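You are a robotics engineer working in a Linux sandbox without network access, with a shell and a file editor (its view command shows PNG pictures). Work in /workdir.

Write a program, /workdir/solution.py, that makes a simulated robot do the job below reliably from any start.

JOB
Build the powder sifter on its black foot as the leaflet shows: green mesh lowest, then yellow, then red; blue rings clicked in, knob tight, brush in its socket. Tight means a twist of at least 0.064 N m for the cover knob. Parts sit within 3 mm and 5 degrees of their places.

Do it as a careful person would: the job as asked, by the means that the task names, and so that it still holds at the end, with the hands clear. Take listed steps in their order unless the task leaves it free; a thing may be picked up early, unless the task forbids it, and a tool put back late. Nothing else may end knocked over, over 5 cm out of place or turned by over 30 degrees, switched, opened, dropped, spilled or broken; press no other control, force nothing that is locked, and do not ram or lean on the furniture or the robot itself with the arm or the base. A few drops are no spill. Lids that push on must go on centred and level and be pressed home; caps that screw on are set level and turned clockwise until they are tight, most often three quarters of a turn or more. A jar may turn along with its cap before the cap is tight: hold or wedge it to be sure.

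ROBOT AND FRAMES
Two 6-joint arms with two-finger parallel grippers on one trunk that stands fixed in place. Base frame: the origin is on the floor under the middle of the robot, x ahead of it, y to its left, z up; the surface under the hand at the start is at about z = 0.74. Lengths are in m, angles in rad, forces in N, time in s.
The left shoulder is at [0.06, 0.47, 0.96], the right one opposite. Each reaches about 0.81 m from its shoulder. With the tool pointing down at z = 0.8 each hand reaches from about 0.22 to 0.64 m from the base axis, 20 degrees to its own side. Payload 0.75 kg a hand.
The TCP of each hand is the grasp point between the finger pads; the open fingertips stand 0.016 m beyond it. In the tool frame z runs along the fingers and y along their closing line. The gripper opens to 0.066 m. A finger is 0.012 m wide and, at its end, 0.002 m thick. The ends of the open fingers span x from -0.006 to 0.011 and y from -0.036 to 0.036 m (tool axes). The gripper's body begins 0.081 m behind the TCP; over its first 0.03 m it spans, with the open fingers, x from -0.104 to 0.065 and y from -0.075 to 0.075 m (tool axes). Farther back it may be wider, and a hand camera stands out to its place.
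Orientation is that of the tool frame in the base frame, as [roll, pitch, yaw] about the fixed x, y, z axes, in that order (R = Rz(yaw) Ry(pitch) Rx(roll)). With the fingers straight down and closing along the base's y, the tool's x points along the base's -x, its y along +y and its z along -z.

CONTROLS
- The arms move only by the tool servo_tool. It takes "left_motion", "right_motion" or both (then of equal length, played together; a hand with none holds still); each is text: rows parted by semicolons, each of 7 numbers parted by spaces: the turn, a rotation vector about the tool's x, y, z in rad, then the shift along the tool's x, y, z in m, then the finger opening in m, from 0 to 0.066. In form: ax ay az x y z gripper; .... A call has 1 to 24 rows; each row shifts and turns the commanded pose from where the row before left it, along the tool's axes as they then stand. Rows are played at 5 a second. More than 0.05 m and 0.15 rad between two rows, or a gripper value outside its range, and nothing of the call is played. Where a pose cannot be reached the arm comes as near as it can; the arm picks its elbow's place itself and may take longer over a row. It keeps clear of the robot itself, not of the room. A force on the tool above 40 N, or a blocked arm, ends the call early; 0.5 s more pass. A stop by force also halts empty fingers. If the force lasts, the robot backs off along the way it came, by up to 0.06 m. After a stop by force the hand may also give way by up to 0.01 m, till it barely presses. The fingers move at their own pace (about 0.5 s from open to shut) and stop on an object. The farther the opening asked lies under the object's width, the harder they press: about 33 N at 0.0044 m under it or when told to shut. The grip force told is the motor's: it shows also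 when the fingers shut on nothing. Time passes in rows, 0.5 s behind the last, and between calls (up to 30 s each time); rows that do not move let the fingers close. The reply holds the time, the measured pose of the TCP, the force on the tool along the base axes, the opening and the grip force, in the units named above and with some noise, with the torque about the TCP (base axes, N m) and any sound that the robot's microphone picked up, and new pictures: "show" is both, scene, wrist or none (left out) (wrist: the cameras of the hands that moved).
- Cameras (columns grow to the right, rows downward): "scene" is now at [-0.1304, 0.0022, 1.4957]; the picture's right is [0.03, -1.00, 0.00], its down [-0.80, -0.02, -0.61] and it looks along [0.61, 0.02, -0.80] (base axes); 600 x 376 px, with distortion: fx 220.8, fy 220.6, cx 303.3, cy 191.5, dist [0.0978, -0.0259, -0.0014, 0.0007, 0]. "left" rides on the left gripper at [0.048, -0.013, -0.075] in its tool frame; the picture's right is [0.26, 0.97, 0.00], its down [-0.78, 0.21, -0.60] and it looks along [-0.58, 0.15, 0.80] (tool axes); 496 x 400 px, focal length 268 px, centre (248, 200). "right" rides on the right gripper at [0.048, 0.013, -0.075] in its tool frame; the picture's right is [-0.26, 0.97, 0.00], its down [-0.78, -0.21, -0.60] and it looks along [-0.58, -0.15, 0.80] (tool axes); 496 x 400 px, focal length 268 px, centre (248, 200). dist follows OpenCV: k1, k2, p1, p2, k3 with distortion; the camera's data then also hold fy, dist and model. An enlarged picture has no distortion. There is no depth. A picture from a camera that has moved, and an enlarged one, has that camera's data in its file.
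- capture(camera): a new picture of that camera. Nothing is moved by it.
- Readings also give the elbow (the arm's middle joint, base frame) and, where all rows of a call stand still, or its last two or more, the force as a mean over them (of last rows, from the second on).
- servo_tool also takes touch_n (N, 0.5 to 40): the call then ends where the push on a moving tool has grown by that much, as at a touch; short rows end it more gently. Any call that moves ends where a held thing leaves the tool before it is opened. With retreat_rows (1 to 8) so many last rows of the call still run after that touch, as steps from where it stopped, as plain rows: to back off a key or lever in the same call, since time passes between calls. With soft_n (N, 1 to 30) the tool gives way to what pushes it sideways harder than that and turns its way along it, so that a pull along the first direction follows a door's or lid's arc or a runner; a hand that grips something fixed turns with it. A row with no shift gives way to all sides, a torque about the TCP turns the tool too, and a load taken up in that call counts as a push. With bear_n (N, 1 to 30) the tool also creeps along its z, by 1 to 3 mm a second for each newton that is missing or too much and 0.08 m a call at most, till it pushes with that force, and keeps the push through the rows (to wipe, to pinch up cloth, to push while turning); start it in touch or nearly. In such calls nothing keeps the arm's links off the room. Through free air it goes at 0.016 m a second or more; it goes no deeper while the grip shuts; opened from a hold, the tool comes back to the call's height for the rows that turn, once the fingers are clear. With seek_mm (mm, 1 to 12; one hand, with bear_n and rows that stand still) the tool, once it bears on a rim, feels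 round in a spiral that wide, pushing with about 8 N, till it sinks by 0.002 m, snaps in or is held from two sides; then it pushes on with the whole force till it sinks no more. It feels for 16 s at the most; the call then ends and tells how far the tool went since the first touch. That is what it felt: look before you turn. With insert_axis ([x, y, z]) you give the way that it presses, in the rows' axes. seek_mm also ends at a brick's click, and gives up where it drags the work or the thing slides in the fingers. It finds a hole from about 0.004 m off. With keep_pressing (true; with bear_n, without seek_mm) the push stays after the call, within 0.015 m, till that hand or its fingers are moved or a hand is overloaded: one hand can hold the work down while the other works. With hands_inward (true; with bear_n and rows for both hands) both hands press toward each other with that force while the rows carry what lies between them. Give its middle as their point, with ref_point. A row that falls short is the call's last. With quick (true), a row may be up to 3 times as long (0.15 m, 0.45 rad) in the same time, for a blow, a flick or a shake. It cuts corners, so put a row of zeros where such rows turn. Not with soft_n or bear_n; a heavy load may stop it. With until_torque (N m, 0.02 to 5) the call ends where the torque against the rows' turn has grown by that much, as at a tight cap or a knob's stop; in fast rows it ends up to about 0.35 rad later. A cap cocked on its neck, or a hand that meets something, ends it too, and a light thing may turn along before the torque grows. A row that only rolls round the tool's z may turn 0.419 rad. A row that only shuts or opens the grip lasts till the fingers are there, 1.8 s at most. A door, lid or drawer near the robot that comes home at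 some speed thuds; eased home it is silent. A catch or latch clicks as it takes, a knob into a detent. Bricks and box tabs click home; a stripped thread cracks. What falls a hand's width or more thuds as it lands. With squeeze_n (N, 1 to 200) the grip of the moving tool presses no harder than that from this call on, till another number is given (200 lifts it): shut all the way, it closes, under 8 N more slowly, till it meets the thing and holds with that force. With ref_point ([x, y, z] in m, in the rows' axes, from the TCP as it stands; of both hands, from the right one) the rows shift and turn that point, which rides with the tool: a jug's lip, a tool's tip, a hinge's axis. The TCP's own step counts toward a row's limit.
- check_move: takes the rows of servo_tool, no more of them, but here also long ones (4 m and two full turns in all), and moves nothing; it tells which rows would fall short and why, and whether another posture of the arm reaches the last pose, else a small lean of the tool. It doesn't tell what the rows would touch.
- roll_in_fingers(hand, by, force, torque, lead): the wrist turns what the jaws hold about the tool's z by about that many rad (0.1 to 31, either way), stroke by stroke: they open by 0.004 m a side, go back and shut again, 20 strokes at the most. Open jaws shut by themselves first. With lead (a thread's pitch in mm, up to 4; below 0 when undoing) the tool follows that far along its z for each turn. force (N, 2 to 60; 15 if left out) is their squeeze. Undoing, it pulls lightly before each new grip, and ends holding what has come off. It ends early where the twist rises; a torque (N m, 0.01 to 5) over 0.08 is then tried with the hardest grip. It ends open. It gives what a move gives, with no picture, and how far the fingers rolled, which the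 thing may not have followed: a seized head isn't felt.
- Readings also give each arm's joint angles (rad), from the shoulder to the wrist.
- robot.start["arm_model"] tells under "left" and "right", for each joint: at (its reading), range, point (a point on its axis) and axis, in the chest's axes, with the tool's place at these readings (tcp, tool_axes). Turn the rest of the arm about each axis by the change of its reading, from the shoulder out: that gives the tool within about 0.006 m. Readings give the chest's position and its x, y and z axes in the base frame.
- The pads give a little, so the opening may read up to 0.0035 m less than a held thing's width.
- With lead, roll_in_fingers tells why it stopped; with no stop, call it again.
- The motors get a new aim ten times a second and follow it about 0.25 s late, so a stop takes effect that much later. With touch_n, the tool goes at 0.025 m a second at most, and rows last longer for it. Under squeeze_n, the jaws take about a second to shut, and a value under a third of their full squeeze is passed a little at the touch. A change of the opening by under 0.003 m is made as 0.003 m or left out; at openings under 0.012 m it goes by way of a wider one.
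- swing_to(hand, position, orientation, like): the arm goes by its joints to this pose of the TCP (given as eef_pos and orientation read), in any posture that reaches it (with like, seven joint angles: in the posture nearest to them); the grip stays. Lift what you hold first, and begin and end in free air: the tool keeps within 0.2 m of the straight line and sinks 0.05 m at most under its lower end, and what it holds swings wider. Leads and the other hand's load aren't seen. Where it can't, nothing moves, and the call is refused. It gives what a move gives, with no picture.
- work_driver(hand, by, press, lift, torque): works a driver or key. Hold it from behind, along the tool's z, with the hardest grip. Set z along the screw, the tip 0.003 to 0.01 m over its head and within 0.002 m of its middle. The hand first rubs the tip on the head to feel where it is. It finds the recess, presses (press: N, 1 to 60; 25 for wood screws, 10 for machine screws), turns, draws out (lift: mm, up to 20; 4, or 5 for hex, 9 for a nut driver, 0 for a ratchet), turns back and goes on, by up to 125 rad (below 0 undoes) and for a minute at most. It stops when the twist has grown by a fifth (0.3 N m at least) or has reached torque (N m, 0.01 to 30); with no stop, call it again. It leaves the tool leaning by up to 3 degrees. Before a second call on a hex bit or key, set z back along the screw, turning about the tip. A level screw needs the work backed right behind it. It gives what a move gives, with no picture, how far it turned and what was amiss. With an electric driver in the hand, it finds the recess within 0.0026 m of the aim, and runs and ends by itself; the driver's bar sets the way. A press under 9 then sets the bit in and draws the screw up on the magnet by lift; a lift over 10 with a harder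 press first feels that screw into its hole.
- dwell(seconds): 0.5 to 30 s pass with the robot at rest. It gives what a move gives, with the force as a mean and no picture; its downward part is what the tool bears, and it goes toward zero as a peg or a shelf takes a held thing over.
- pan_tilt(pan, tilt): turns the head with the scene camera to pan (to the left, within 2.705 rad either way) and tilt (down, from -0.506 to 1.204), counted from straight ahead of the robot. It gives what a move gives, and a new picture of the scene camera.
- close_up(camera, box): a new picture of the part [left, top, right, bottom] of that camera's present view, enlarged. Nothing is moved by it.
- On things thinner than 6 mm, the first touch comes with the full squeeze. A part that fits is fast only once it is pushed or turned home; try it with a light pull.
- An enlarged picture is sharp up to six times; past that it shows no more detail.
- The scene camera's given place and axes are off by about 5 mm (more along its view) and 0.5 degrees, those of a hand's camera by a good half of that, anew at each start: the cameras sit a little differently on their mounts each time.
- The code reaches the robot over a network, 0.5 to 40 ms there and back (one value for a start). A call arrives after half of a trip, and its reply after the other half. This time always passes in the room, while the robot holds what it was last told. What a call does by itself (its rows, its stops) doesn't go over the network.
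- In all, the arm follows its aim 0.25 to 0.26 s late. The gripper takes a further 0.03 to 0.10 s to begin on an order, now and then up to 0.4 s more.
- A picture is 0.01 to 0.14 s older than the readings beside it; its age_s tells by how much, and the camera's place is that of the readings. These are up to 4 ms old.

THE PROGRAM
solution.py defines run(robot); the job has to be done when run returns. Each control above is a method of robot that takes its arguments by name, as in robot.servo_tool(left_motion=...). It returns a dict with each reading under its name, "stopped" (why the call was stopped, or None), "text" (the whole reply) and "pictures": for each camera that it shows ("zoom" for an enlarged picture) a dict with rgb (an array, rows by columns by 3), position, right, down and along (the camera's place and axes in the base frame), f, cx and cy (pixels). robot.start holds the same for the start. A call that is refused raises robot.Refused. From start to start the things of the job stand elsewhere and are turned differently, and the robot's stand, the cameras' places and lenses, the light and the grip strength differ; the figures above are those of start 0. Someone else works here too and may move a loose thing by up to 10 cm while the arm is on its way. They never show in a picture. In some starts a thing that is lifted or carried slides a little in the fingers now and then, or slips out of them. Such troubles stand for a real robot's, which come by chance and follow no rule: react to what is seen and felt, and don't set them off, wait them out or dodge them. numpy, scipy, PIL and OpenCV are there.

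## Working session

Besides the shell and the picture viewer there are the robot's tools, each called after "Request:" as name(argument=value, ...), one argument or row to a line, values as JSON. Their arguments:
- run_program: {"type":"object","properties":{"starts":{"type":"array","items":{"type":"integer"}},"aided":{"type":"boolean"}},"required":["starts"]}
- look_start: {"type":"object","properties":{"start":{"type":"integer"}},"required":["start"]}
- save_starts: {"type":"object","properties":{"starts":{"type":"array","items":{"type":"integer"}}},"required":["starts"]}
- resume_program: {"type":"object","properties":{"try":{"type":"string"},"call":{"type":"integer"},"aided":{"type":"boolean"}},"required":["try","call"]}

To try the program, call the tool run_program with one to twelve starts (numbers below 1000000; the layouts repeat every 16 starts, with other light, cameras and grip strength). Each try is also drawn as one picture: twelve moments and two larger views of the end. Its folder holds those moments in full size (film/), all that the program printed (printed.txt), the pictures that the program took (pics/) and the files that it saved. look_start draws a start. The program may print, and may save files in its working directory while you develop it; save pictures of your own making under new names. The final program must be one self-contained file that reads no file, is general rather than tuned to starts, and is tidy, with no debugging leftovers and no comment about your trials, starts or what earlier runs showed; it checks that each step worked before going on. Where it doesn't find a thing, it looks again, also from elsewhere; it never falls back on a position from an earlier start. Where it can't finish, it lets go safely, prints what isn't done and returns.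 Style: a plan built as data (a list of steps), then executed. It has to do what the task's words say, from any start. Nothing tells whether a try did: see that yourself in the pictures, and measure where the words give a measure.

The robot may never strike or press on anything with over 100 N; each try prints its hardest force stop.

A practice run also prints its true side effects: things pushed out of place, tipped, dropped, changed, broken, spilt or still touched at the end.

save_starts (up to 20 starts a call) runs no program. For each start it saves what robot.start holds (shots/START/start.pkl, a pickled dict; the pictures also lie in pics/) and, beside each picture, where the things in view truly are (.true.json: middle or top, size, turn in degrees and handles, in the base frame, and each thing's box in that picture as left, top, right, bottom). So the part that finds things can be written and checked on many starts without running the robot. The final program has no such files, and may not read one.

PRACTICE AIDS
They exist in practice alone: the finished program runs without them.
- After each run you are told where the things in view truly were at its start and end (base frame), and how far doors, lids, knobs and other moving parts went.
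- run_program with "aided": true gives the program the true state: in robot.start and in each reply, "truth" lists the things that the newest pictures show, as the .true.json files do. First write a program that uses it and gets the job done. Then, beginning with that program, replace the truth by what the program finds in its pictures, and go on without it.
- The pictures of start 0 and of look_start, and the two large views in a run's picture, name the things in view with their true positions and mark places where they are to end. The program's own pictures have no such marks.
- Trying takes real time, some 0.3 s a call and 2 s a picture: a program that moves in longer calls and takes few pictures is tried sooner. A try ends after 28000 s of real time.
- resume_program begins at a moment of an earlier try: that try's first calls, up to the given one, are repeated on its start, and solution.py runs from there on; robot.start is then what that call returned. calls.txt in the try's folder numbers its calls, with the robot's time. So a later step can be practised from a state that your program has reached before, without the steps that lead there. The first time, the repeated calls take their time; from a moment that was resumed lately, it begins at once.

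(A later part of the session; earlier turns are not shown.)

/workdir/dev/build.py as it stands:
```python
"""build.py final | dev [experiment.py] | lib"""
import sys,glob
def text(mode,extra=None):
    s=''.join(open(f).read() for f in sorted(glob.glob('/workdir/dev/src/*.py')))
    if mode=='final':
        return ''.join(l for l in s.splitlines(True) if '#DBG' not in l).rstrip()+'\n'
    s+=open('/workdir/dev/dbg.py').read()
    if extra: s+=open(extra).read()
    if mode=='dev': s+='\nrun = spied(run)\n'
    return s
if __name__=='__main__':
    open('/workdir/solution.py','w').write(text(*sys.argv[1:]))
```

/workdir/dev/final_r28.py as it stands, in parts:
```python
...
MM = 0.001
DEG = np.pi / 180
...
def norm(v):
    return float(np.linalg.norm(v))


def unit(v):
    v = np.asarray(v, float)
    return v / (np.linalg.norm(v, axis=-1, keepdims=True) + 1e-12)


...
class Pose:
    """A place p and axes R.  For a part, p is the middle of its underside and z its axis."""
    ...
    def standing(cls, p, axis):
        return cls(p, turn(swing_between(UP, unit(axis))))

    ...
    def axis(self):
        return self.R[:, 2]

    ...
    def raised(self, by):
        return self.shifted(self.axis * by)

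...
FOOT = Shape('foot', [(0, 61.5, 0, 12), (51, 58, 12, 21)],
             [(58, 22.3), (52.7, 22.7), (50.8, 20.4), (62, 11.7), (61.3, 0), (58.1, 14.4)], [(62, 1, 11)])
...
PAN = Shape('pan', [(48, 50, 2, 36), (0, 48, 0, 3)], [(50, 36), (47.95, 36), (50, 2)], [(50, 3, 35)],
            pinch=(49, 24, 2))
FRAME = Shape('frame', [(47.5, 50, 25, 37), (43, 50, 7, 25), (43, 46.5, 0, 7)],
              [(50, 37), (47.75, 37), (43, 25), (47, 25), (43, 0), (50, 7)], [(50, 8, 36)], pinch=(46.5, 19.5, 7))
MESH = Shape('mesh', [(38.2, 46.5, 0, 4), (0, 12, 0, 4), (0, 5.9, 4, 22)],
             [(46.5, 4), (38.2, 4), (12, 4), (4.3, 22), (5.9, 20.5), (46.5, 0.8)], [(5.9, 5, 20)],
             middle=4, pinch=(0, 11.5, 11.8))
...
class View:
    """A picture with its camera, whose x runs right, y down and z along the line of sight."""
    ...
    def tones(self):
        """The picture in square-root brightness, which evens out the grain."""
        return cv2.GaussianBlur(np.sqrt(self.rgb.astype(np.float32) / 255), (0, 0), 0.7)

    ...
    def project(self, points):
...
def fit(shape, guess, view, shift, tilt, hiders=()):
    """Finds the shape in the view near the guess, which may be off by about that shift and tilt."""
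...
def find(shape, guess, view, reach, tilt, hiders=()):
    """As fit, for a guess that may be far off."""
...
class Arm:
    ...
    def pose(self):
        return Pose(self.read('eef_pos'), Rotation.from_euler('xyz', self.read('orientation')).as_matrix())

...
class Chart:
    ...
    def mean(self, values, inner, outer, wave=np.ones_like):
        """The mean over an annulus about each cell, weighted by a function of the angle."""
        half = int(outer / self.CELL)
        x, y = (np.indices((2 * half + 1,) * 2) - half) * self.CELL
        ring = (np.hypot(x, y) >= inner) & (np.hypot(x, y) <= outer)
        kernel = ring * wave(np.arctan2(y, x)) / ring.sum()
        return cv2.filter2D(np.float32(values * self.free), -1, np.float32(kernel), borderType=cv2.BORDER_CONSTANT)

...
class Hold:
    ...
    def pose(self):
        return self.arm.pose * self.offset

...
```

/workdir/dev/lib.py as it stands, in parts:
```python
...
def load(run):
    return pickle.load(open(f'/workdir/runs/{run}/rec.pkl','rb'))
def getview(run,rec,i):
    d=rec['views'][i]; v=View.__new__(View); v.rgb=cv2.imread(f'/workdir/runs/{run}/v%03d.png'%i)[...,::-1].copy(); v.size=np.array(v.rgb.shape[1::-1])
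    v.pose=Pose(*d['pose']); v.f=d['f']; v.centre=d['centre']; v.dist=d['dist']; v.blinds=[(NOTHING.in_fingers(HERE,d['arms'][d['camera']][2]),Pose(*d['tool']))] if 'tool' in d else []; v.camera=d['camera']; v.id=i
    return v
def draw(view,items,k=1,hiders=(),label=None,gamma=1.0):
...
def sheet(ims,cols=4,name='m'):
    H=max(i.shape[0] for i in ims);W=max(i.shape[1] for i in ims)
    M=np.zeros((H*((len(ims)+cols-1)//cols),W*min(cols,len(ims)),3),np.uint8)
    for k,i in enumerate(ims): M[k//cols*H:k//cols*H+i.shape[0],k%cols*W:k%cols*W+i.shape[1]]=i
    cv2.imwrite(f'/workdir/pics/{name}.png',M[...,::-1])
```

```bash
cd /workdir/dev; cat > t49.py <<'E'
from lib import *
import json
def pv(run,n):
    d=json.load(open(f'/workdir/runs/{run}/pics/{n}_zoom.json')); d['rgb']=cv2.imread(f'/workdir/runs/{run}/pics/{n}_zoom.png')[...,::-1].copy()
    for k in ('position','right','down','along'): d[k]=np.array(d[k])
    return View(d)
if __name__=='__main__':
  run='028_start813'
  ims=[]
  for n in (123,126,143,144,148,150,152):
    v=pv(run,n)
    guess=Pose([0.54,-0.005,0.752+0.0144+0.029])
    def H(p): return [(FOOT,p.raised(-0.0434)),(PAN,p.raised(-0.029))]
    f=find(FRAME,guess,v,0.035,4*DEG,H(guess)); f=fit(FRAME,f.pose,v,4*MM,2*DEG,H(f.pose))
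    p=f.pose
    print(n,'frame',p.p,p.axis[:2]/DEG,'%.2f'%f.score,f.count)
    items=[(FRAME,p)]
    if n>140:
        hid=H(p)+[(FRAME,p)]
        m=find(MESH,p.raised(0.025),v,0.008,3*DEG,hid)
        print('   mesh',(m.pose.p-p.raised(0.025).p)*1e3,m.pose.axis[:2]/DEG,'%.2f'%m.score,m.count)
        g=fit(FRAME,p,v,4*MM,2*DEG,H(p)+[(MESH,m.pose)])
        print('   frame w mesh',(g.pose.p-p.p)*1e3,g.pose.axis[:2]/DEG,'%.2f'%g.score,g.count)
        items.append((MESH,m.pose))
    ims.append(draw(v,items,label=str(n)))
  sheet(ims,4)
E
python t49.py
```

```text
123 frame [ 0.5456 -0.0162  0.8055] [1.7197 2.5751] 0.42 550
126 frame [ 0.5454 -0.0165  0.8055] [1.8073 2.4801] 0.38 505
143 frame [ 0.5458 -0.0164  0.8057] [1.606  2.7025] 0.36 546
   mesh [ 0.9088 -0.9808 -0.905 ] [1.7776 2.8065] 0.36 305
   frame w mesh [-0.0105  0.0285 -0.0135] [1.6181 2.6696] 0.43 386
144 frame [ 0.5459 -0.0168  0.8054] [1.5481 2.7189] 0.30 532
   mesh [ 0.8284 -0.5825 -0.7659] [1.6631 2.8643] 0.40 242
   frame w mesh [ 0.0104 -0.0347 -0.0059] [1.5436 2.7388] 0.36 380
148 frame [ 0.5457 -0.001   0.7884] [2.4078 0.8178] 0.29 521
   mesh [ 0.7734  0.1148 -0.1576] [2.4819 0.8494] 0.43 245
   frame w mesh [-0.0823  0.0534  0.009 ] [2.46  0.771] 0.37 370
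150 frame [ 0.5456 -0.0011  0.7883] [2.4399 0.853 ] 0.29 521
   mesh [ 0.8386  0.0775 -0.3797] [2.3637 0.9337] 0.46 245
   frame w mesh [-0.1566  0.0785  0.0225] [2.5454 0.7975] 0.37 370
152 frame [ 0.5457 -0.0011  0.7882] [2.4505 0.8854] 0.31 521
   mesh [ 0.8526  0.1123 -0.3128] [2.3954 0.8961] 0.46 245
   frame w mesh [-0.1381  0.0843  0.0094] [2.5478 0.8197] 0.38 370
```

View /workdir/pics/m.png

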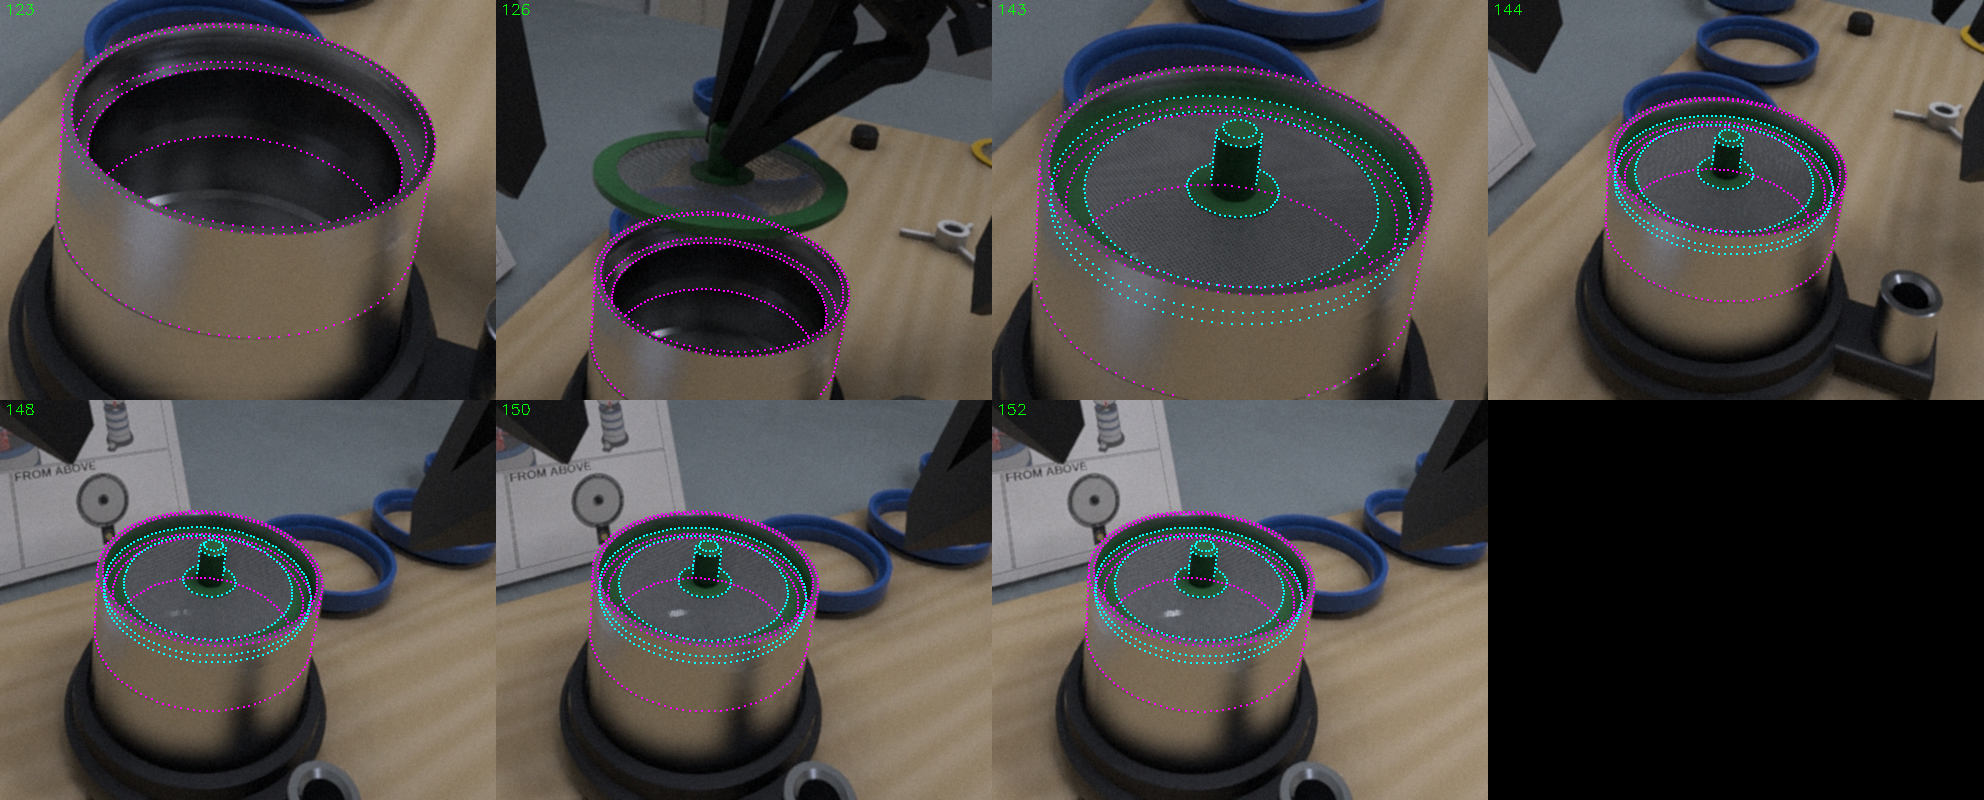

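```bash
cd /workdir/dev; ls ../runs/*/rec.pkl | sed 's/.*runs\///; s/_start.*//' | sort | uniq -c | tr '\n' ' '; echo; df -h /workdir | tail -1; cat > t50.py <<'E'
from lib import *
import glob,collections
rows=[]
for f in sorted(glob.glob('/workdir/runs/*/rec.pkl')):
    run=f.split('/')[-2]
    if int(run[:3])<21: continue
    rec=load(run)
    best={}
    for x in rec['fits']:
        k=(x['view'],x['shape'])
        best[k]=max(best.get(k,0),x['score'])
    per=collections.defaultdict(list)
    for (v,s),sc in best.items():
        per[(rec['views'][v]['camera'],s)].append(sc)
    for cam in ('left','right'):
        g=lambda s: np.median(per[(cam,s)]) if per[(cam,s)] else np.nan
        seated=[]
        rows.append((np.nanmean([g(s) for s in ('frame','mesh','ring')]),run,cam,[g(s) for s in ('fingertips','foot','pan','frame','mesh','ring','sweeper','cover','knob','brush','socket')]))
rows=[r for r in rows if r[0]==r[0]]
rows.sort()
print(len(rows)); print('fing foot pan frame mesh ring sweep cover knob brush socket')
for r in rows[:16]+rows[len(rows)//2:len(rows)//2+3]+rows[-3:]:
    print('%.2f'%r[0],r[1],r[2].ljust(5),' '.join('%.2f'%x for x in r[3]))
E
python t50.py; grep -h SEATED ../runs/02[1-9]*/log.txt | awk '{print $4, $NF}' | python -c "
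import sys,collections,numpy as np
d=collections.defaultdict(list)
for l in sys.stdin:
    a=l.split()
    try: d[a[0]].append(float(a[1]))
    except: pass
for k,v in d.items(): print(k,len(v),np.round(np.percentile(v,[0,1,3,10,50]),2))
"
```

```text
      3 008       4 009       2 010       2 011       2 012       1 013       2 014       1 015       6 016       4 017       1 018      10 019      12 020      12 021      12 022      12 023      12 024       8 026       8 027       1 029 
/dev/vda        252G   18G   64G  22% /
130
fing foot pan frame mesh ring sweep cover knob brush socket
0.41 029_start813 left  0.82 0.31 0.42 0.40 0.38 0.46 0.43 0.39 0.45 0.34 0.41
0.44 024_start511 left  0.85 0.39 0.49 0.43 0.42 0.48 0.46 0.39 0.40 0.41 0.43
0.45 022_start313 left  0.85 0.36 0.45 0.44 0.42 0.48 0.44 0.43 0.38 0.38 0.42
0.46 026_start707 left  0.83 0.40 0.53 0.47 0.44 0.49 0.48 0.41 nan nan 0.55
0.47 021_start206 right 0.87 0.41 0.47 0.47 0.43 0.52 0.47 0.48 0.50 0.54 0.50
0.47 026_start700 right 0.89 0.49 0.61 0.52 0.35 0.56 0.53 nan nan nan 0.59
0.49 023_start406 left  0.90 0.39 0.56 0.51 0.44 0.50 0.49 0.43 0.47 0.46 0.52
0.49 026_start700 left  0.87 0.46 0.61 0.57 0.32 0.57 0.58 nan nan nan 0.59
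0.49 023_start411 right 0.92 0.50 0.60 0.51 0.41 0.55 0.53 0.63 0.55 0.65 0.61
0.49 026_start702 right 0.91 0.49 0.51 0.48 0.45 0.54 0.55 nan nan nan 0.52
0.49 024_start504 right 0.88 0.42 0.55 0.52 0.43 0.53 0.52 0.51 0.43 0.57 0.51
0.49 026_start705 right 0.89 0.46 0.54 0.49 nan nan nan nan nan nan 0.64
0.50 023_start408 right 0.88 0.42 0.50 0.47 0.48 0.55 0.50 0.46 0.44 nan 0.51
0.50 027_start702 right 0.91 0.48 0.48 0.52 0.45 0.53 0.57 nan nan nan 0.51
0.51 027_start709 left  0.89 0.48 0.56 0.47 0.48 0.57 nan nan nan nan 0.58
0.51 022_start301 right 0.91 0.40 0.53 0.53 0.45 0.54 0.54 0.50 0.45 0.61 0.56
0.58 021_start214 left  0.92 0.54 0.64 0.59 0.54 0.61 0.52 0.50 0.46 0.52 0.61
0.58 022_start305 right 0.90 0.48 0.55 0.57 0.55 0.62 0.58 0.60 0.50 0.59 0.60
0.58 027_start711 right 0.94 0.52 0.61 0.56 0.54 0.64 0.56 0.53 nan nan 0.64
0.69 021_start208 left  0.95 0.64 0.73 0.70 0.64 0.74 0.59 0.61 0.59 0.65 0.66
0.69 024_start498 left  0.95 0.63 0.73 0.69 0.68 0.71 0.64 0.62 0.54 0.68 0.70
0.71 022_start306 right 0.96 0.59 0.72 0.71 0.68 0.74 0.66 0.64 0.60 0.65 0.70
pan 72 [0.46 0.46 0.48 0.53 0.61]
frame 226 [0.18 0.18 0.2  0.48 0.59]
mesh 225 [0.19 0.22 0.23 0.28 0.56]
ring 207 [0.51 0.53 0.55 0.58 0.69]
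sweeper 191 [0.2  0.22 0.25 0.51 0.6 ]
cover 64 [0.35 0.36 0.37 0.45 0.52]
knob 71 [0.37 0.4  0.42 0.45 0.52]
brush 56 [0.57 0.57 0.57 0.61 0.64]
```

```bash
cd /workdir/dev; cat src/e_room.py; grep -n 'score' src/f_survey.py
```

```text
# -------------------------------------------------------------------- room

class Thing:
    """A part in the room."""

    def __init__(self, shape, pose, colour=None):
        self.shape, self.pose, self.kind = shape, pose, (shape, colour)

    @property
    def middle(self):
        return self.pose.raised(self.shape.middle).p

    def cylinders(self):
        """Upright cylinders (x, y, radius, top) that hold it."""
        radius, top = self.shape.bulk.T
        ends = self.pose.out(top[:, None] * UP)
        rows = np.column_stack([ends[:, :2], radius, ends[:, 2] + radius * np.sin(self.pose.tilt)])
        if self.pose.tilt > 30 * DEG:
            rows = np.vstack([rows, [*self.pose.p[:2], radius.max(), self.pose.p[2] + radius.max()]])
        return rows


class Space:
    """The free space over the board between some things, with the leaflet behind."""

    def __init__(self, things, feet):
        self.cylinders = np.vstack([[0, 0, 0, 0]] + [thing.cylinders() for thing in things])
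        self.foot = feet[0].pose.p if feet else np.array([2.0, 0, 0])

    def gaps(self, points):
        """How far each point is from the nearest thing."""
        x, y, radius, top = self.cylinders.T
        beside = np.hypot(points[:, :1] - x, points[:, 1:2] - y) - radius
        above = points[:, 2:] - top
        gaps = np.where((beside > 0) & (above > 0), np.hypot(beside, above), np.maximum(beside, above))
        behind, aside, _ = (points - self.foot).T
        return np.minimum(gaps.min(1), np.maximum(LEAFLET[0] - behind, abs(aside) - LEAFLET[1]))

    def clearance(self, pose, body, resting=None):
        """The least room left round a hand's body, allowing for errors that grow with the way from its tip.

        The fingers may come as low as they need next to a resting part that they are to take.
        """
        points = pose.out(body)
        heights = points[:, 2] - BOARD
        if resting is not None:
            local = resting.into(points)
            near = np.hypot(local[:, 0], local[:, 1]) < 0.07
            heights = np.where(near, np.minimum(local[:, 2], points[:, 2] - TABLE) + 0.012, heights)
        return float((np.minimum(self.gaps(points), heights) - 0.05 * np.linalg.norm(body - TIP, axis=1)).min())


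def distance_between(first, second):
    return float(cdist(first, second).min())


def strain(arm, pose):
    """How ill the pose suits the arm's joints: 0 if well, endless if not at all."""
    q = arm.model.joints(pose)
    if q is None:
        return np.inf
    margins = np.array([(arm.model.stretch(pose) - 0.012) / 0.025, (1.2 - q[1]) / 0.15, (2.85 - q[2]) / 0.3,
                        (1.45 - abs(q[3])) / 0.2, (abs(q[4]) - 0.17) / 0.3, (2.8 - abs(q[5])) / 0.4])
    return np.inf if margins.min() < 0 else float(3 * (np.maximum(1 - margins, 0) ** 2).sum())


def strain_along(arm, pose, rise):
    """As strain, for the way from the pose straight up by rise, on which the wrist must not turn over."""
    high = pose.shifted(rise * UP)
    worst = max(strain(arm, pose), strain(arm, high))
    return worst if worst < np.inf and wrist_travel(arm, pose, arm.model.joints(high)) < 1 else np.inf


def wrist_travel(arm, pose, joints):
    """How far the wrist's joints have to turn from those angles to the pose."""
    return norm((arm.model.joints(pose) - joints)[3:])


def crowding(clearance, least=0.002, ample=0.02):
    return np.inf if clearance < least else 4 * max((ample - clearance) / (ample - least), 0) ** 2


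def viewing_pose(arm, target, azimuth, lean, distance):
    """The tool's pose that shows the target at that distance, midway in front of the fingertips."""
    R = tool_axes(azimuth, lean)
    sight = unit([-np.tan(OFF_AXIS), -arm.mount.p[1] / 0.1, 1])
    return Pose(target - R @ (arm.mount.p + distance * sight), R)


def parking_pose(arm):
    """Where a hand is out of the way of the other, and of the scene camera."""
    return Pose([0.36, arm.model.shoulder[1], 1.12], tool_axes(0, 30 * DEG))


def lookouts(arm, foot):
    """Poses from which a hand's camera sees its half of the board, from several sides."""
    side = np.sign(arm.model.shoulder[1])
    for x, y, swerve in ((0.03, 0.38, 0), (-0.1, 0.33, -40), (0.03, 0.12, 0), (-0.12, 0.08, 0), (-0.05, 0.52, 0)):
        target = foot + (x, side * y, 0)
        pose = viewing_pose(arm, target, azimuth_of(target - arm.model.shoulder) + side * swerve * DEG, 22 * DEG, 0.36)
        if strain(arm, pose) < np.inf:
            yield pose


def waiting_pose(hover):
    """Where a hand waits with its part, beside the stack and out of the other's sight line."""
    pose = hover.shifted(-0.12 * unit(hover.R[:, 2] * [1, 1, 0] + hover.R[:, 0] * [-0.3, -0.3, 0]))
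    return pose.shifted(UP * max(0.01, 0.87 - pose.p[2]))


# ---------------------------------------------------------------- planning

AZIMUTHS = np.arange(-100, 101, 10) * DEG       # of the tool's lean, from the line out of the shoulder
LEANS = np.array([0, 12, 22, 30, 36, 41, 46]) * DEG
OFF_AXIS = 18 * DEG                             # of a hand camera's sight line, from the tool's axis
HOVER = 0.035                                   # over first touch, till the part has been seen there


def headings(arm, point):
    return azimuth_of(point - arm.model.shoulder) + AZIMUTHS


def poses_along(arm, stops):
    """The tool's poses as the arm swings through the stops (pose, joint angles near those wanted)."""
    joints = [arm.joints] + [arm.model.joints(*stop) for stop in stops]
    return [arm.model.forward(q) for a, b in zip(joints, joints[1:])
            for q in np.linspace(a, b, int(abs(b - a).max() / 0.08) + 3)]


def route(arm, aim, body, space):
    """The stops of the lowest way to the aim that keeps the hand's body clear."""
    def over(pose, q, height):
        inward = unit((arm.model.shoulder - pose.p) * [1, 1, 0])
        highs = [pose.shifted(UP * (height - pose.p[2]) + pull * inward) for pull in np.arange(0, 0.12, 0.02)]
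        return [(high, q) for high in highs if pose.p[2] < height - 0.02 and arm.model.joints(high, q) is not None][:1]

    end = arm.model.joints(aim)
    if end is None:
        raise Setback('out of reach')
    detours = [[]]
    for height in (0.88, 0.94, 1.0, 1.07):
        first, last = over(arm.pose, arm.joints, height), over(aim, end, height)
        detours += [first, last, first + last]
    wanted = min([0.025] + [space.clearance(pose, body) - 0.004 for pose in (arm.pose, aim)])
    options = []
    for detour in sorted(detours, key=len):
        stops = detour + [(aim, end)]
        options.append((min(space.clearance(pose, body) for pose in poses_along(arm, stops)), stops))
        if options[-1][0] >= wanted:
            break
    if max(o[0] for o in options) < wanted: log('   TIGHT route', arm.side, 'clear %.0f wanted %.0f' % (max(o[0] for o in options) * 1e3, wanted * 1e3))  #DBG
    return max(options, key=lambda option: option[0])[1]


def best_pick(arm, thing, lean, side, space, as_it_stands=False):
    """The cost and the grasp of the best way to take the thing; if asked, from the arm's present posture."""
    body = hand_points(thing.shape.opening)
    options = [(np.inf, None)]
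    for azimuth in headings(arm, thing.middle):
        grasp = Grasp(thing.shape, azimuth, lean, side)
        tool = thing.pose * grasp.tool
        cost = strain_along(arm, tool, 0.045)
        if cost < np.inf:
            cost += 1.2 * wrist_travel(arm, tool, arm.joints) if as_it_stands else 0
            options.append((cost + crowding(space.clearance(tool, body, thing.pose)), grasp))
    return min(options, key=lambda option: option[0])


def best_put(arm, shape, seat, rise, lean, side, space):
    """The cost and the grasp, turned about the part's axis, of the best way to lower it by rise on its seat.

    Some reach is kept in hand, as it may take that to set the part level.
    """
    body = hand_points(shape.opening)
    options = [(np.inf, None)]
    for azimuth, swerve in zip(headings(arm, seat.p), AZIMUTHS):
        grasp = Grasp(shape, azimuth, lean, side)
        tool = seat * grasp.tool
        cost = strain_along(arm, tool, rise)
        if cost < np.inf:
            cost += 3 * max((0.045 - arm.model.stretch(tool)) / 0.02, 0) ** 2 + 0.5 * abs(swerve)
            options.append((cost + crowding(space.clearance(tool, body, seat), 0.006), grasp))
    return min(options, key=lambda option: option[0])


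def best_view(arm, thing, tool, space):
    """The pose from which a hand looks at a thing before it takes it with the tool at that pose."""
    body = hand_points(WIDE)
    distance = 0.15 + thing.shape.radius + thing.shape.height / 3
    options = []
    for azimuth in headings(arm, thing.middle):
        for lean in np.arange(0, 55, 8) * DEG:
            pose = viewing_pose(arm, thing.middle, azimuth, lean, distance)
            cost = strain(arm, pose)
            if cost < np.inf:
                cost += 2 * norm(rotvec(tool.R.T @ pose.R)) + wrist_travel(arm, pose, arm.model.joints(tool))
                cost += 4 * max(lean - 25 * DEG, 0)
                options.append((cost + crowding(space.clearance(pose, body), 0.01, 0.03), pose))
    cost, pose = min(options, key=lambda option: option[0], default=(np.inf, None))
    if cost == np.inf:
        raise Setback('there is no place to look at the %s from' % thing.shape.name)
    return pose


def best_post(eye, target, space, others):
    """The best pose from which a hand can watch the target, given the points that the other hand will take up."""
    body = hand_points(WIDE)
    options = []
    for azimuth, swerve in zip(headings(eye, target), AZIMUTHS):
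        for lean, distance in np.array([(37, 0.25), (37, 0.29), (27, 0.27), (44, 0.28), (37, 0.33)]) * (DEG, 1):
            post = viewing_pose(eye, target, azimuth, lean, distance)
            if eye.model.joints(post) is None or eye.model.stretch(post) < 0.01:
                continue
            line = np.linspace(post.out(eye.mount.p), target, 12)[:8]
            cost = (crowding(space.clearance(post, body), 0.015, 0.04) + crowding(space.gaps(line).min(), 0.0, 0.03)
                    + crowding(distance_between(post.out(body), others), 0.06, 0.1)
                    + crowding(distance_between(line, others), 0.02, 0.06))
            options.append((cost + 0.7 * abs(swerve) + 20 * distance + 3 * abs(lean - 37 * DEG), post))
    cost, post = min(options, key=lambda option: option[0], default=(np.inf, None))
    if cost == np.inf:
        raise Setback('there is no place to watch from')
    return post


def best_press(arm, ring, holder, space):
    """The cost and the pose of the best way for shut fingertips to press on a ring, opposite the holding tool."""
    body, others = hand_points(0.0), holder.out(hand_points(RING.thickness))
    inward = azimuth_of(holder.out(TIP) - ring.p)
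    options = [(np.inf, None)]
    for swerve in np.arange(-50, 51, 10) * DEG:
        for lean in np.arange(30, 61, 6) * DEG:
            R = tool_axes(inward + swerve, lean)
            pose = Pose(ring.p + RING.height * UP - 48 * MM * heading(inward) - R @ HEEL, R)
            cost = strain_along(arm, pose, 0.03)
            if cost < np.inf:
                cost += crowding(space.clearance(pose, body), 0.005) + 1.5 * abs(swerve) + lean
                options.append((cost + crowding(distance_between(pose.out(body), others), 0.025, 0.08), pose))
    return min(options, key=lambda option: option[0])


def best_stroke(arm, knob, space):
    """The tool's poses, in the knob's frame, along the widest clockwise stroke about its axis."""
    body, radial = hand_points(KNOB.opening), azimuth_of(knob.p - arm.model.shoulder)

    def suits(tool):
        q = arm.model.joints(knob * tool)
        return (q is not None and abs(q[4]) > 0.4 and arm.model.stretch(knob * tool) > 0.02
                and space.clearance(knob * tool, body) > 0.006)

    options = []
    for lean in np.arange(30, 58, 3) * DEG:
        tools = [Grasp(KNOB, radial - swerve, lean, 0).tool.raised(5 * MM).shifted(-2 * MM * UP)
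                 for swerve in np.arange(-8, 9) * 7.5 * DEG]
        while len(tools) > 3 and not all(map(suits, tools)):
            tools = tools[1:-1]
        options.append((len(tools) - 5 * lean, tools))
    return max(options, key=lambda option: option[0])[1]
94:                log('   option', shape.name, '%.2f' % weight, place[:2], found.pose.p, '%.0f deg %.2f n %d' % (found.pose.tilt / DEG, found.score, found.count))  #DBG
96:                    options.append((weight * (found.score - least) * found.count, Thing(shape, found.pose, colour)))
```

```bash
cd /workdir/dev; cat > t51.py <<'E'
from lib import *
import glob,collections
rows=[]
for f in sorted(glob.glob('/workdir/runs/*/rec.pkl')):
    run=f.split('/')[-2]
    if int(run[:3])<21 or run[:3] in ('026','027'): continue
    rec=load(run)
    best={};second={}
    for x in rec['fits']:
        k=(x['view'],x['shape'])
        best.setdefault(k,[]).append(x)
    for cam in ('left','right'):
        sc=collections.defaultdict(list); fl=[]; vs=[]
        for (v,s),xs in best.items():
            if rec['views'][v]['camera']!=cam: continue
            b=max(xs,key=lambda x:x['score']); sc[s].append(b['score'])
            if s in('frame','mesh','ring'):
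                vs.append(v)
                o=[x['score'] for x in xs if norm(x['pose'][0]-b['pose'][0])>0.012]
                if o: fl.append(max(o))
        m=np.mean([np.median(sc[s]) for s in ('frame','mesh','ring') if sc[s]])
        views=[getview(run,rec,v) for v in vs[::max(1,len(vs)//8)]]
        g=[v.grain for v in views]; b=[v.tones.mean() for v in views]
        rows.append((m,run,cam,np.median(g),np.min(g),np.max(g),np.median(b),np.median(fl),np.percentile(fl,95),sc['fingertips'][0],sc['foot'][0:2]))
rows.sort()
for r in rows[:14]+rows[14:-3:6]+rows[-3:]:
    print('%.2f'%r[0],r[1],r[2].ljust(5),'grain %.4f (%.4f-%.4f) bright %.2f false %.2f %.2f fing %.2f'%r[3:10],np.round(r[10],2))
a=np.array([(r[0],r[3],r[6],r[7],r[9],r[3]/r[6]) for r in rows]); print(np.corrcoef(a.T)[0])
E
python t51.py; cat > t52.py <<'E'
from t49 import *
run='028_start813'
vs=[pv(run,n) for n in (148,150,152,154,156,158,160,163)]
for v in vs: print(v.pose.p,v.centre,v.f,'%.4f'%v.grain, v.project(np.array([0.5456,-0.001,0.82])))
guess=Pose.standing(np.array([0.5456,-0.0011,0.7883]),unit(np.array([2.44*DEG,0.85*DEG,1])))
def H(p): return [(FOOT,p.raised(-0.0434)),(PAN,p.raised(-0.029))]
for idx in ([2],[2,3],[2,3,4],[2,3,4,5],[1,2,3,4,5,6,7]):
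    v=pv(run,152); v.rgb=np.mean([vs[i].rgb for i in idx],axis=0)
    f=fit(FRAME,guess,v,3*MM,DEG,H(guess)); m=find(MESH,f.pose.raised(0.025),v,0.008,3*DEG,H(guess)+[(FRAME,f.pose)])
    g=fit(FRAME,guess,v,3*MM,DEG,H(guess)+[(MESH,m.pose)])
    print(len(idx),'grain %.4f frame %.2f  with mesh %.2f mesh %.2f'%(v.grain,f.score,g.score,m.score))
E
python t52.py; grep -n -A32 'def look' src/d_arm.py
```

```text
0.41 029_start813 left  grain 0.0050 (0.0038-0.0061) bright 0.49 false 0.23 0.33 fing 0.82 [0.42 0.43]
0.44 024_start511 left  grain 0.0052 (0.0042-0.0058) bright 0.48 false 0.21 0.29 fing 0.85 [0.47 0.46]
0.45 022_start313 left  grain 0.0044 (0.0034-0.0050) bright 0.55 false 0.19 0.27 fing 0.85 [0.45 0.43]
0.47 021_start206 right grain 0.0048 (0.0036-0.0059) bright 0.54 false 0.19 0.29 fing 0.87 [0.45 0.44]
0.49 023_start406 left  grain 0.0057 (0.0049-0.0065) bright 0.51 false 0.23 0.39 fing 0.90 [0.47 0.49]
0.49 023_start411 right grain 0.0043 (0.0022-0.0048) bright 0.45 false 0.19 0.22 fing 0.92 [0.55 0.5 ]
0.49 024_start504 right grain 0.0051 (0.0036-0.0071) bright 0.49 false 0.18 0.25 fing 0.88 [0.46 0.45]
0.50 023_start408 right grain 0.0043 (0.0030-0.0052) bright 0.58 false 0.17 0.22 fing 0.88 [0.47 0.43]
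0.51 022_start301 right grain 0.0055 (0.0046-0.0081) bright 0.51 false 0.18 0.28 fing 0.91 [0.46 0.46]
0.51 023_start411 left  grain 0.0043 (0.0035-0.0050) bright 0.52 false 0.22 0.51 fing 0.90 [0.5  0.49]
0.51 021_start206 left  grain 0.0042 (0.0031-0.0055) bright 0.49 false 0.20 0.38 fing 0.86 [0.51 0.47]
0.51 024_start507 right grain 0.0028 (0.0017-0.0037) bright 0.42 false 0.19 0.22 fing 0.92 [0.55 0.51]
0.52 021_start205 left  grain 0.0043 (0.0031-0.0048) bright 0.48 false 0.23 0.33 fing 0.86 [0.47 0.49]
0.52 021_start213 right grain 0.0041 (0.0025-0.0057) bright 0.47 false 0.19 0.23 fing 0.92 [0.55 0.5 ]
0.53 023_start409 right grain 0.0049 (0.0040-0.0080) bright 0.45 false 0.17 0.24 fing 0.89 [0.5 0.5]
0.54 021_start208 right grain 0.0027 (0.0019-0.0041) bright 0.44 false 0.21 0.24 fing 0.93 [0.56 0.5 ]
0.55 024_start503 left  grain 0.0045 (0.0037-0.0057) bright 0.59 false 0.21 0.36 fing 0.90 [0.5 0.5]
0.56 029_start813 right grain 0.0041 (0.0032-0.0066) bright 0.49 false 0.22 0.48 fing 0.91 [0.51 0.51]
0.57 024_start499 left  grain 0.0040 (0.0033-0.0046) bright 0.50 false 0.23 0.47 fing 0.88 [0.54 0.52]
0.58 024_start496 right grain 0.0027 (0.0017-0.0035) bright 0.48 false 0.22 0.25 fing 0.93 [0.57 0.53]
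0.59 023_start414 right grain 0.0050 (0.0040-0.0068) bright 0.47 false 0.21 0.58 fing 0.92 [0.52 0.5 ]
0.60 023_start408 left  grain 0.0030 (0.0018-0.0033) bright 0.58 false 0.30 0.43 fing 0.90 [0.59 0.54]
0.61 023_start405 right grain 0.0036 (0.0021-0.0047) bright 0.49 false 0.20 0.27 fing 0.95 [0.6  0.57]
0.62 022_start300 right grain 0.0039 (0.0028-0.0058) bright 0.56 false 0.21 0.43 fing 0.91 [0.59 0.56]
0.64 023_start402 right grain 0.0029 (0.0022-0.0042) bright 0.49 false 0.20 0.59 fing 0.95 [0.57 0.56]
0.66 023_start406 right grain 0.0028 (0.0017-0.0033) bright 0.54 false 0.21 0.50 fing 0.94 [0.63 0.59]
0.68 021_start201 left  grain 0.0020 (0.0019-0.0030) bright 0.54 false 0.24 0.37 fing 0.95 [0.65 0.61]
0.69 024_start520 left  grain 0.0033 (0.0029-0.0039) bright 0.51 false 0.30 0.53 fing 0.92 [0.62 0.58]
0.69 021_start208 left  grain 0.0024 (0.0020-0.0032) bright 0.56 false 0.26 0.45 fing 0.95 [0.66 0.63]
0.69 024_start498 left  grain 0.0028 (0.0020-0.0031) bright 0.54 false 0.30 0.41 fing 0.95 [0.65 0.61]
0.71 022_start306 right grain 0.0025 (0.0017-0.0033) bright 0.57 false 0.23 0.59 fing 0.96 [0.63 0.6 ]
[ 1.     -0.6968  0.2403  0.5147  0.7428 -0.7287]
[0.3773 0.1135 0.9697] [244.8 393.9] [528.8 528.8] 0.0041 [281.5334 221.8206]
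[0.3772 0.1137 0.9698] [245.7 394.4] [529.4 529.4] 0.0041 [282.2459 221.8266]
[0.3772 0.1138 0.9699] [245.7 394.6] [529.7 529.7] 0.0040 [282.1146 221.6556]
[0.3771 0.1138 0.97  ] [245.6 395.3] [530.7 530.7] 0.0040 [282.2844 221.8174]
[0.377  0.1139 0.9701] [245.  395.1] [530.4 530.4] 0.0041 [281.6352 221.5823]
[0.3769 0.1141 0.9703] [244.6 395.5] [530.9 530.9] 0.0040 [281.1028 221.4565]
[0.3768 0.1141 0.9704] [244.5 395.9] [531.5 531.5] 0.0041 [281.2355 221.4189]
[0.3768 0.1142 0.9705] [244.5 395.9] [531.5 531.5] 0.0042 [281.1069 221.1162]
1 grain 0.0040 frame 0.30  with mesh 0.38 mesh 0.46
2 grain 0.0031 frame 0.34  with mesh 0.44 mesh 0.52
3 grain 0.0027 frame 0.36  with mesh 0.45 mesh 0.54
4 grain 0.0024 frame 0.38  with mesh 0.47 mesh 0.56
7 grain 0.0021 frame 0.39  with mesh 0.49 mesh 0.58
240:    def look(self, camera, points=None, anchor=HERE):
241-        """A new picture, enlarged to just hold the points if there are any."""
242-        whole = self.placed(camera, View(self.cameras[camera]), anchor)
243-        zoom = 1.0
244-        if points is not None:
245-            pixels = np.clip(whole.project(np.asarray(points)), 0, whole.size)
246-            zoom = min(1 / max((np.ptp(pixels, axis=0) / whole.size).max(), 1e-3), 6.0)
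247-        if zoom < 1.15:
248-            self.call('capture', camera=camera)
249-        else:
250-            half = whole.size / zoom / 2
251-            middle = np.clip((pixels.min(0) + pixels.max(0)) / 2, half, whole.size - half)
252-            self.call('close_up', camera=camera, box=np.concatenate([middle - half, middle + half]).round(1).tolist())
253-        view = self.placed(camera, View(self.cameras[camera if zoom < 1.15 else 'zoom']), anchor)
254-        record_view(self, camera, view)  #DBG
255-        return view
256-
257-    def panorama(self):
258-        """The whole work area, put together from enlarged pictures of the scene camera."""
259-        self.call('pan_tilt', pan=0.0, tilt=next(self.tilts))
260-        picture = dict(self.cameras['scene'], rgb=np.zeros((720, 2200, 3), np.uint8), f=1150, fy=1150, cx=1100, cy=330,
261-                       dist=np.zeros(5))
262-        whole = View(picture)
263-        for left in range(0, 2200, 550):
264-            for top in (0, 360):
265-                corners = [whole.on_level((left + u, top + v), TABLE) for u in (-6, 556) for v in (-6, 366)]
266-                tile = self.look('scene', corners)
267-                scale = whole.f / tile.f
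268-                warp = np.column_stack([np.diag(scale), whole.centre - scale * tile.centre - (left, top)])
269-                whole.rgb[top:top + 360, left:left + 550] = cv2.warpAffine(
270-                    tile.rgb, warp, (550, 360), flags=cv2.INTER_CUBIC, borderMode=cv2.BORDER_REPLICATE)
271-        record_view(self, 'scene', whole)  #DBG
272-        return whole
```

```bash
cd /workdir/dev; cp -r src src_r28; sed -n 195,300p src/d_arm.py; cat src/a_head.py | sed -n 1,60p; grep -n -B1 -A22 'def inspect' src/h_work.py; grep -n -A45 'def overlook' src/h_work.py; sed -n 1,200p mock.py | grep -n -e 'look' -e 'View' -e 'tie' -e 'post' -e 'settle'
```

```text
        self.arms = {side: Arm(self, side) for side in OTHER}
        self.cameras = dict(robot.start['pictures'])
        self.tilts = cycle([0.9, 0.88, 0.92])   # of the head, so that no look is the same as the last
        self.snaps = 0      # how many have been heard

    def call(self, control, **arguments):
        """Uses a control and returns why it was stopped, if it was."""
        try:
            reply = getattr(self.robot, control)(**arguments)
        except self.robot.Refused as refusal:
            raise Refusal('%s was refused: %s' % (control, refusal))
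        self.reading.update(reply)
        self.cameras.update(reply['pictures'])
        self.snaps += 'snap' in reply['text']
        return reply['stopped']

    def move(self, paths, opening=None, **options):
        """Plays the aims of one or both arms together; returns why that ended early, if it did."""
        before = {arm: (arm.aim, arm.opening) for arm in paths}
        try:
            stopped = self.call('servo_tool', **options,
                                **{arm.side + '_motion': arm.rows(aims, opening) for arm, aims in paths.items()})
        except Setback:
            for arm in paths:
                arm.aim, arm.opening = before[arm]
            raise
        for arm in paths:
            record_arm(arm, 'servo')  #DBG
            if stopped:
                arm.aim = arm.pose
        return stopped

    def move_together(self, aims, shares):
        """Takes both arms to their aims, with a row for each of those shares of the way."""
        self.move({arm: [arm.aim.towards(aim, share) for share in shares] for arm, aim in aims.items()})

    def placed(self, camera, view, anchor):
        """Gives a hand camera's view its measured mount, the anchor's correction and the fingers as blinds."""
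        arm = self.arms.get(camera)
        if arm:
            tool = anchor * arm.pose
            view.pose = tool * arm.mount
            view.blinds = [(NOTHING.in_fingers(HERE, arm.width), tool)]
        return view

    def look(self, camera, points=None, anchor=HERE):
        """A new picture, enlarged to just hold the points if there are any."""
        whole = self.placed(camera, View(self.cameras[camera]), anchor)
        zoom = 1.0
        if points is not None:
            pixels = np.clip(whole.project(np.asarray(points)), 0, whole.size)
            zoom = min(1 / max((np.ptp(pixels, axis=0) / whole.size).max(), 1e-3), 6.0)
        if zoom < 1.15:
            self.call('capture', camera=camera)
        else:
            half = whole.size / zoom / 2
            middle = np.clip((pixels.min(0) + pixels.max(0)) / 2, half, whole.size - half)
            self.call('close_up', camera=camera, box=np.concatenate([middle - half, middle + half]).round(1).tolist())
        view = self.placed(camera, View(self.cameras[camera if zoom < 1.15 else 'zoom']), anchor)
        record_view(self, camera, view)  #DBG
        return view

    def panorama(self):
        """The whole work area, put together from enlarged pictures of the scene camera."""
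        self.call('pan_tilt', pan=0.0, tilt=next(self.tilts))
        picture = dict(self.cameras['scene'], rgb=np.zeros((720, 2200, 3), np.uint8), f=1150, fy=1150, cx=1100, cy=330,
                       dist=np.zeros(5))
        whole = View(picture)
        for left in range(0, 2200, 550):
            for top in (0, 360):
                corners = [whole.on_level((left + u, top + v), TABLE) for u in (-6, 556) for v in (-6, 366)]
                tile = self.look('scene', corners)
                scale = whole.f / tile.f
                warp = np.column_stack([np.diag(scale), whole.centre - scale * tile.centre - (left, top)])
                whole.rgb[top:top + 360, left:left + 550] = cv2.warpAffine(
                    tile.rgb, warp, (550, 360), flags=cv2.INTER_CUBIC, borderMode=cv2.BORDER_REPLICATE)
        record_view(self, 'scene', whole)  #DBG
        return whole

    def measure_mount(self, arm):
        """Corrects the place of a hand's camera by where it sees its own fingertips."""
        view = self.look(arm.side, around(arm.pose, 0.045, -0.012, 0.022))
        view.blinds = []
        found = fit(fingertips(arm.width), arm.pose, view, 2.5 * MM, 0.2 * DEG)
        log('mount', arm.side, arm.pose.into(found.pose.p) * 1e3, found.score)  #DBG
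        if found.score > 0.45:
            arm.mount = found.pose.inverse() * view.pose


def around(pose, radius, low=0.0, high=0.0):
    """Points that enclose a cylinder about the pose's axis."""
    return pose.out([radius * heading(a) + z * UP for a in np.arange(12) * np.pi / 6 for z in (low, high)])
"""Builds the powder sifter on its foot, part by part, as the leaflet shows.

Every part is a solid of revolution, so its pose is found by fitting its rims
to the edges in a picture.  One hand carries a part while the camera of the
other watches it against the stack.  Lengths are in m and angles in rad, but
for the part drawings, which are in mm.
"""
import copy
from collections import Counter
from contextlib import suppress
from functools import cached_property
from itertools import cycle, product

import cv2
import numpy as np
from scipy.spatial import ConvexHull
from scipy.spatial.distance import cdist
from scipy.spatial.transform import Rotation

MM = 0.001
DEG = np.pi / 180
UP = np.array([0.0, 0.0, 1.0])
BOARD = 0.752           # height of the board that the parts lie on
TABLE = 0.740
LEAFLET = (0.16, 0.32)  # how far behind the foot's middle the leaflet stands, and how far to the sides at most
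WIDE = 0.066            # widest opening of the fingers
ATTEMPTS = 8            # at each step
OTHER = {'left': 'right', 'right': 'left'}


class Setback(Exception):
    """A move or a check did not turn out as it should."""


class Refusal(Setback):
    """The robot refused a call, and has not moved."""


class Lost(Setback):
    """A part is not where it was thought to be."""


# ---------------------------------------------------------------- geometry

def norm(v):
    return float(np.linalg.norm(v))


def unit(v):
    v = np.asarray(v, float)
    return v / (np.linalg.norm(v, axis=-1, keepdims=True) + 1e-12)


def turn(rotvec):
    return Rotation.from_rotvec(np.asarray(rotvec, float)).as_matrix()


def rotvec(matrix):
    return Rotation.from_matrix(matrix).as_rotvec()

374-
375:    def inspect(self, step, watcher):
376-        """Where the watcher sees the step's part on the stack, seated or askew; None if it doesn't."""
377-        placed, base, hiders = Thing(step.shape, self.seat(step)), self.topmost(step.base), as_hiders(self.built)
378-        view = watcher.look(0.01, placed)
379-        found = find(step.shape, placed.pose, view, 0.008, 3 * DEG, hiders)
380-        least = 0.4
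381-        if step.covers:         # a bare base looks much like the part, but still more like itself
382-            least = max(least, fit(base.shape, base.pose, view, MM, 0.3 * DEG, as_hiders(self.built, base)).score)
383-        log('SEATED', step.shape.name, (found.pose.p - placed.pose.p) * 1e3, found.pose.axis[:2] / DEG, 'least %.2f' % least, found.score)  #DBG
384-        if found.score > least and step.sits(found.pose, placed.pose):
385-            return found.pose
386-        fits = [found for found in find_askew(step.shape, placed.pose, watcher.look(0.032, placed), hiders)
387-                if found.score > least and found.pose.p[2] > placed.pose.p[2] - 5 * MM]
388-        for found in sorted(fits, key=lambda found: found.merit)[-1:]: log('ASKEW', step.shape.name, (found.pose.p - placed.pose.p) * 1e3, found.pose.axis[:2] / DEG, found.score)  #DBG
389-        return max(fits, key=lambda found: found.merit).pose if fits else None
390-
391-    def overlook(self, arm, stack):
392-        """Posts a hand where its camera sees all of the stack, and ties it to the foot."""
393-        self.park(self.other(arm))
394-        eye = self.post(arm, stack[0].pose.p + 0.07 * UP, self.other(arm).pose.out(hand_points(WIDE)))
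395-        eye.settle_on(stack[:1], stack)
396-        return eye
397-
391:    def overlook(self, arm, stack):
392-        """Posts a hand where its camera sees all of the stack, and ties it to the foot."""
393-        self.park(self.other(arm))
394-        eye = self.post(arm, stack[0].pose.p + 0.07 * UP, self.other(arm).pose.out(hand_points(WIDE)))
395-        eye.settle_on(stack[:1], stack)
396-        return eye
397-
398-    def review(self, arm, step):
399-        """Posts a hand to inspect the step's part.  If that may hide or mimic its base, the foot is seen first."""
400-        self.park(self.other(arm))
401-        others = self.other(arm).pose.out(hand_points(WIDE))
402-        if not step.covers:
403-            return self.watch(arm, step, others)
404-        stack, base = self.built + [Thing(step.shape, self.seat(step))], self.topmost(step.base)
405-        self.overlook(arm, stack)
406-        eye = self.post(arm, stack[-1].middle, others)
407-        with suppress(Setback):
408-            eye.tie(eye.look(0.01, base), base, 0.01, DEG, stack)
409-        return eye
410-
411-    def confirm(self, step, watcher=None):
412-        """Whether the part sits in its place, seen from both sides if need be; if it doesn't, it counts as loose."""
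413-        self.loose = [thing for thing in self.loose if thing.kind != step.kind or not self.beneath(thing)]
414-        seen = watcher and self.inspect(step, watcher)
415-        for arm in self.arms:
416-            if not (seen and step.sits(seen, self.seat(step))):
417-                seen = self.inspect(step, self.review(arm, step)) or seen
418-        if seen and step.sits(seen, self.seat(step)) and (self.clicked() or not step.clicks):
419-            return True
420-        if seen:
421-            self.loose.append(Thing(step.shape, seen, step.colour))
422-        self.delivered, self.disturbed = bool(seen), not seen
423-        return False
424-
425-    def stack_offset(self, place):
426-        """How far the knob stands off that place on the foot's axis, by the crossed sights of both hands."""
427-        top = Thing(KNOB, place)
428-        weights, pulls = np.zeros((3, 3)), np.zeros(3)
429-        for arm in self.arms:
430-            eye = self.overlook(arm, self.built)
431-            found = find(KNOB, place, eye.look(0.014, top), 0.009, 0.5 * DEG, as_hiders(self.built))
432-            log('   OFFSET', arm.side, (found.pose.p - top.pose.p) * 1e3, found.score, eye.place)  #DBG
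433-            if found.score > 0.36 and norm(found.pose.p - place.p) < 0.012:
434-                sight = unit(top.pose.p - eye.place)
435-                weight = np.eye(3) - 0.98 * np.outer(sight, sight)
436-                weights, pulls = weights + weight, pulls + weight @ (found.pose.p - top.pose.p)
27:        s.mount = {h: s.pose[h].inverse() * View(S0['pictures'][h]).pose for h in OTHER}
98:        p = dict(S0['pictures'][camera]); p['true'] = s.true(camera) * s.mount[camera] if camera in OTHER else View(p).pose; return p
103:_init = View.__init__
105:View.__init__ = _new
106:Rig.panorama = lambda self: self.look('scene')
```

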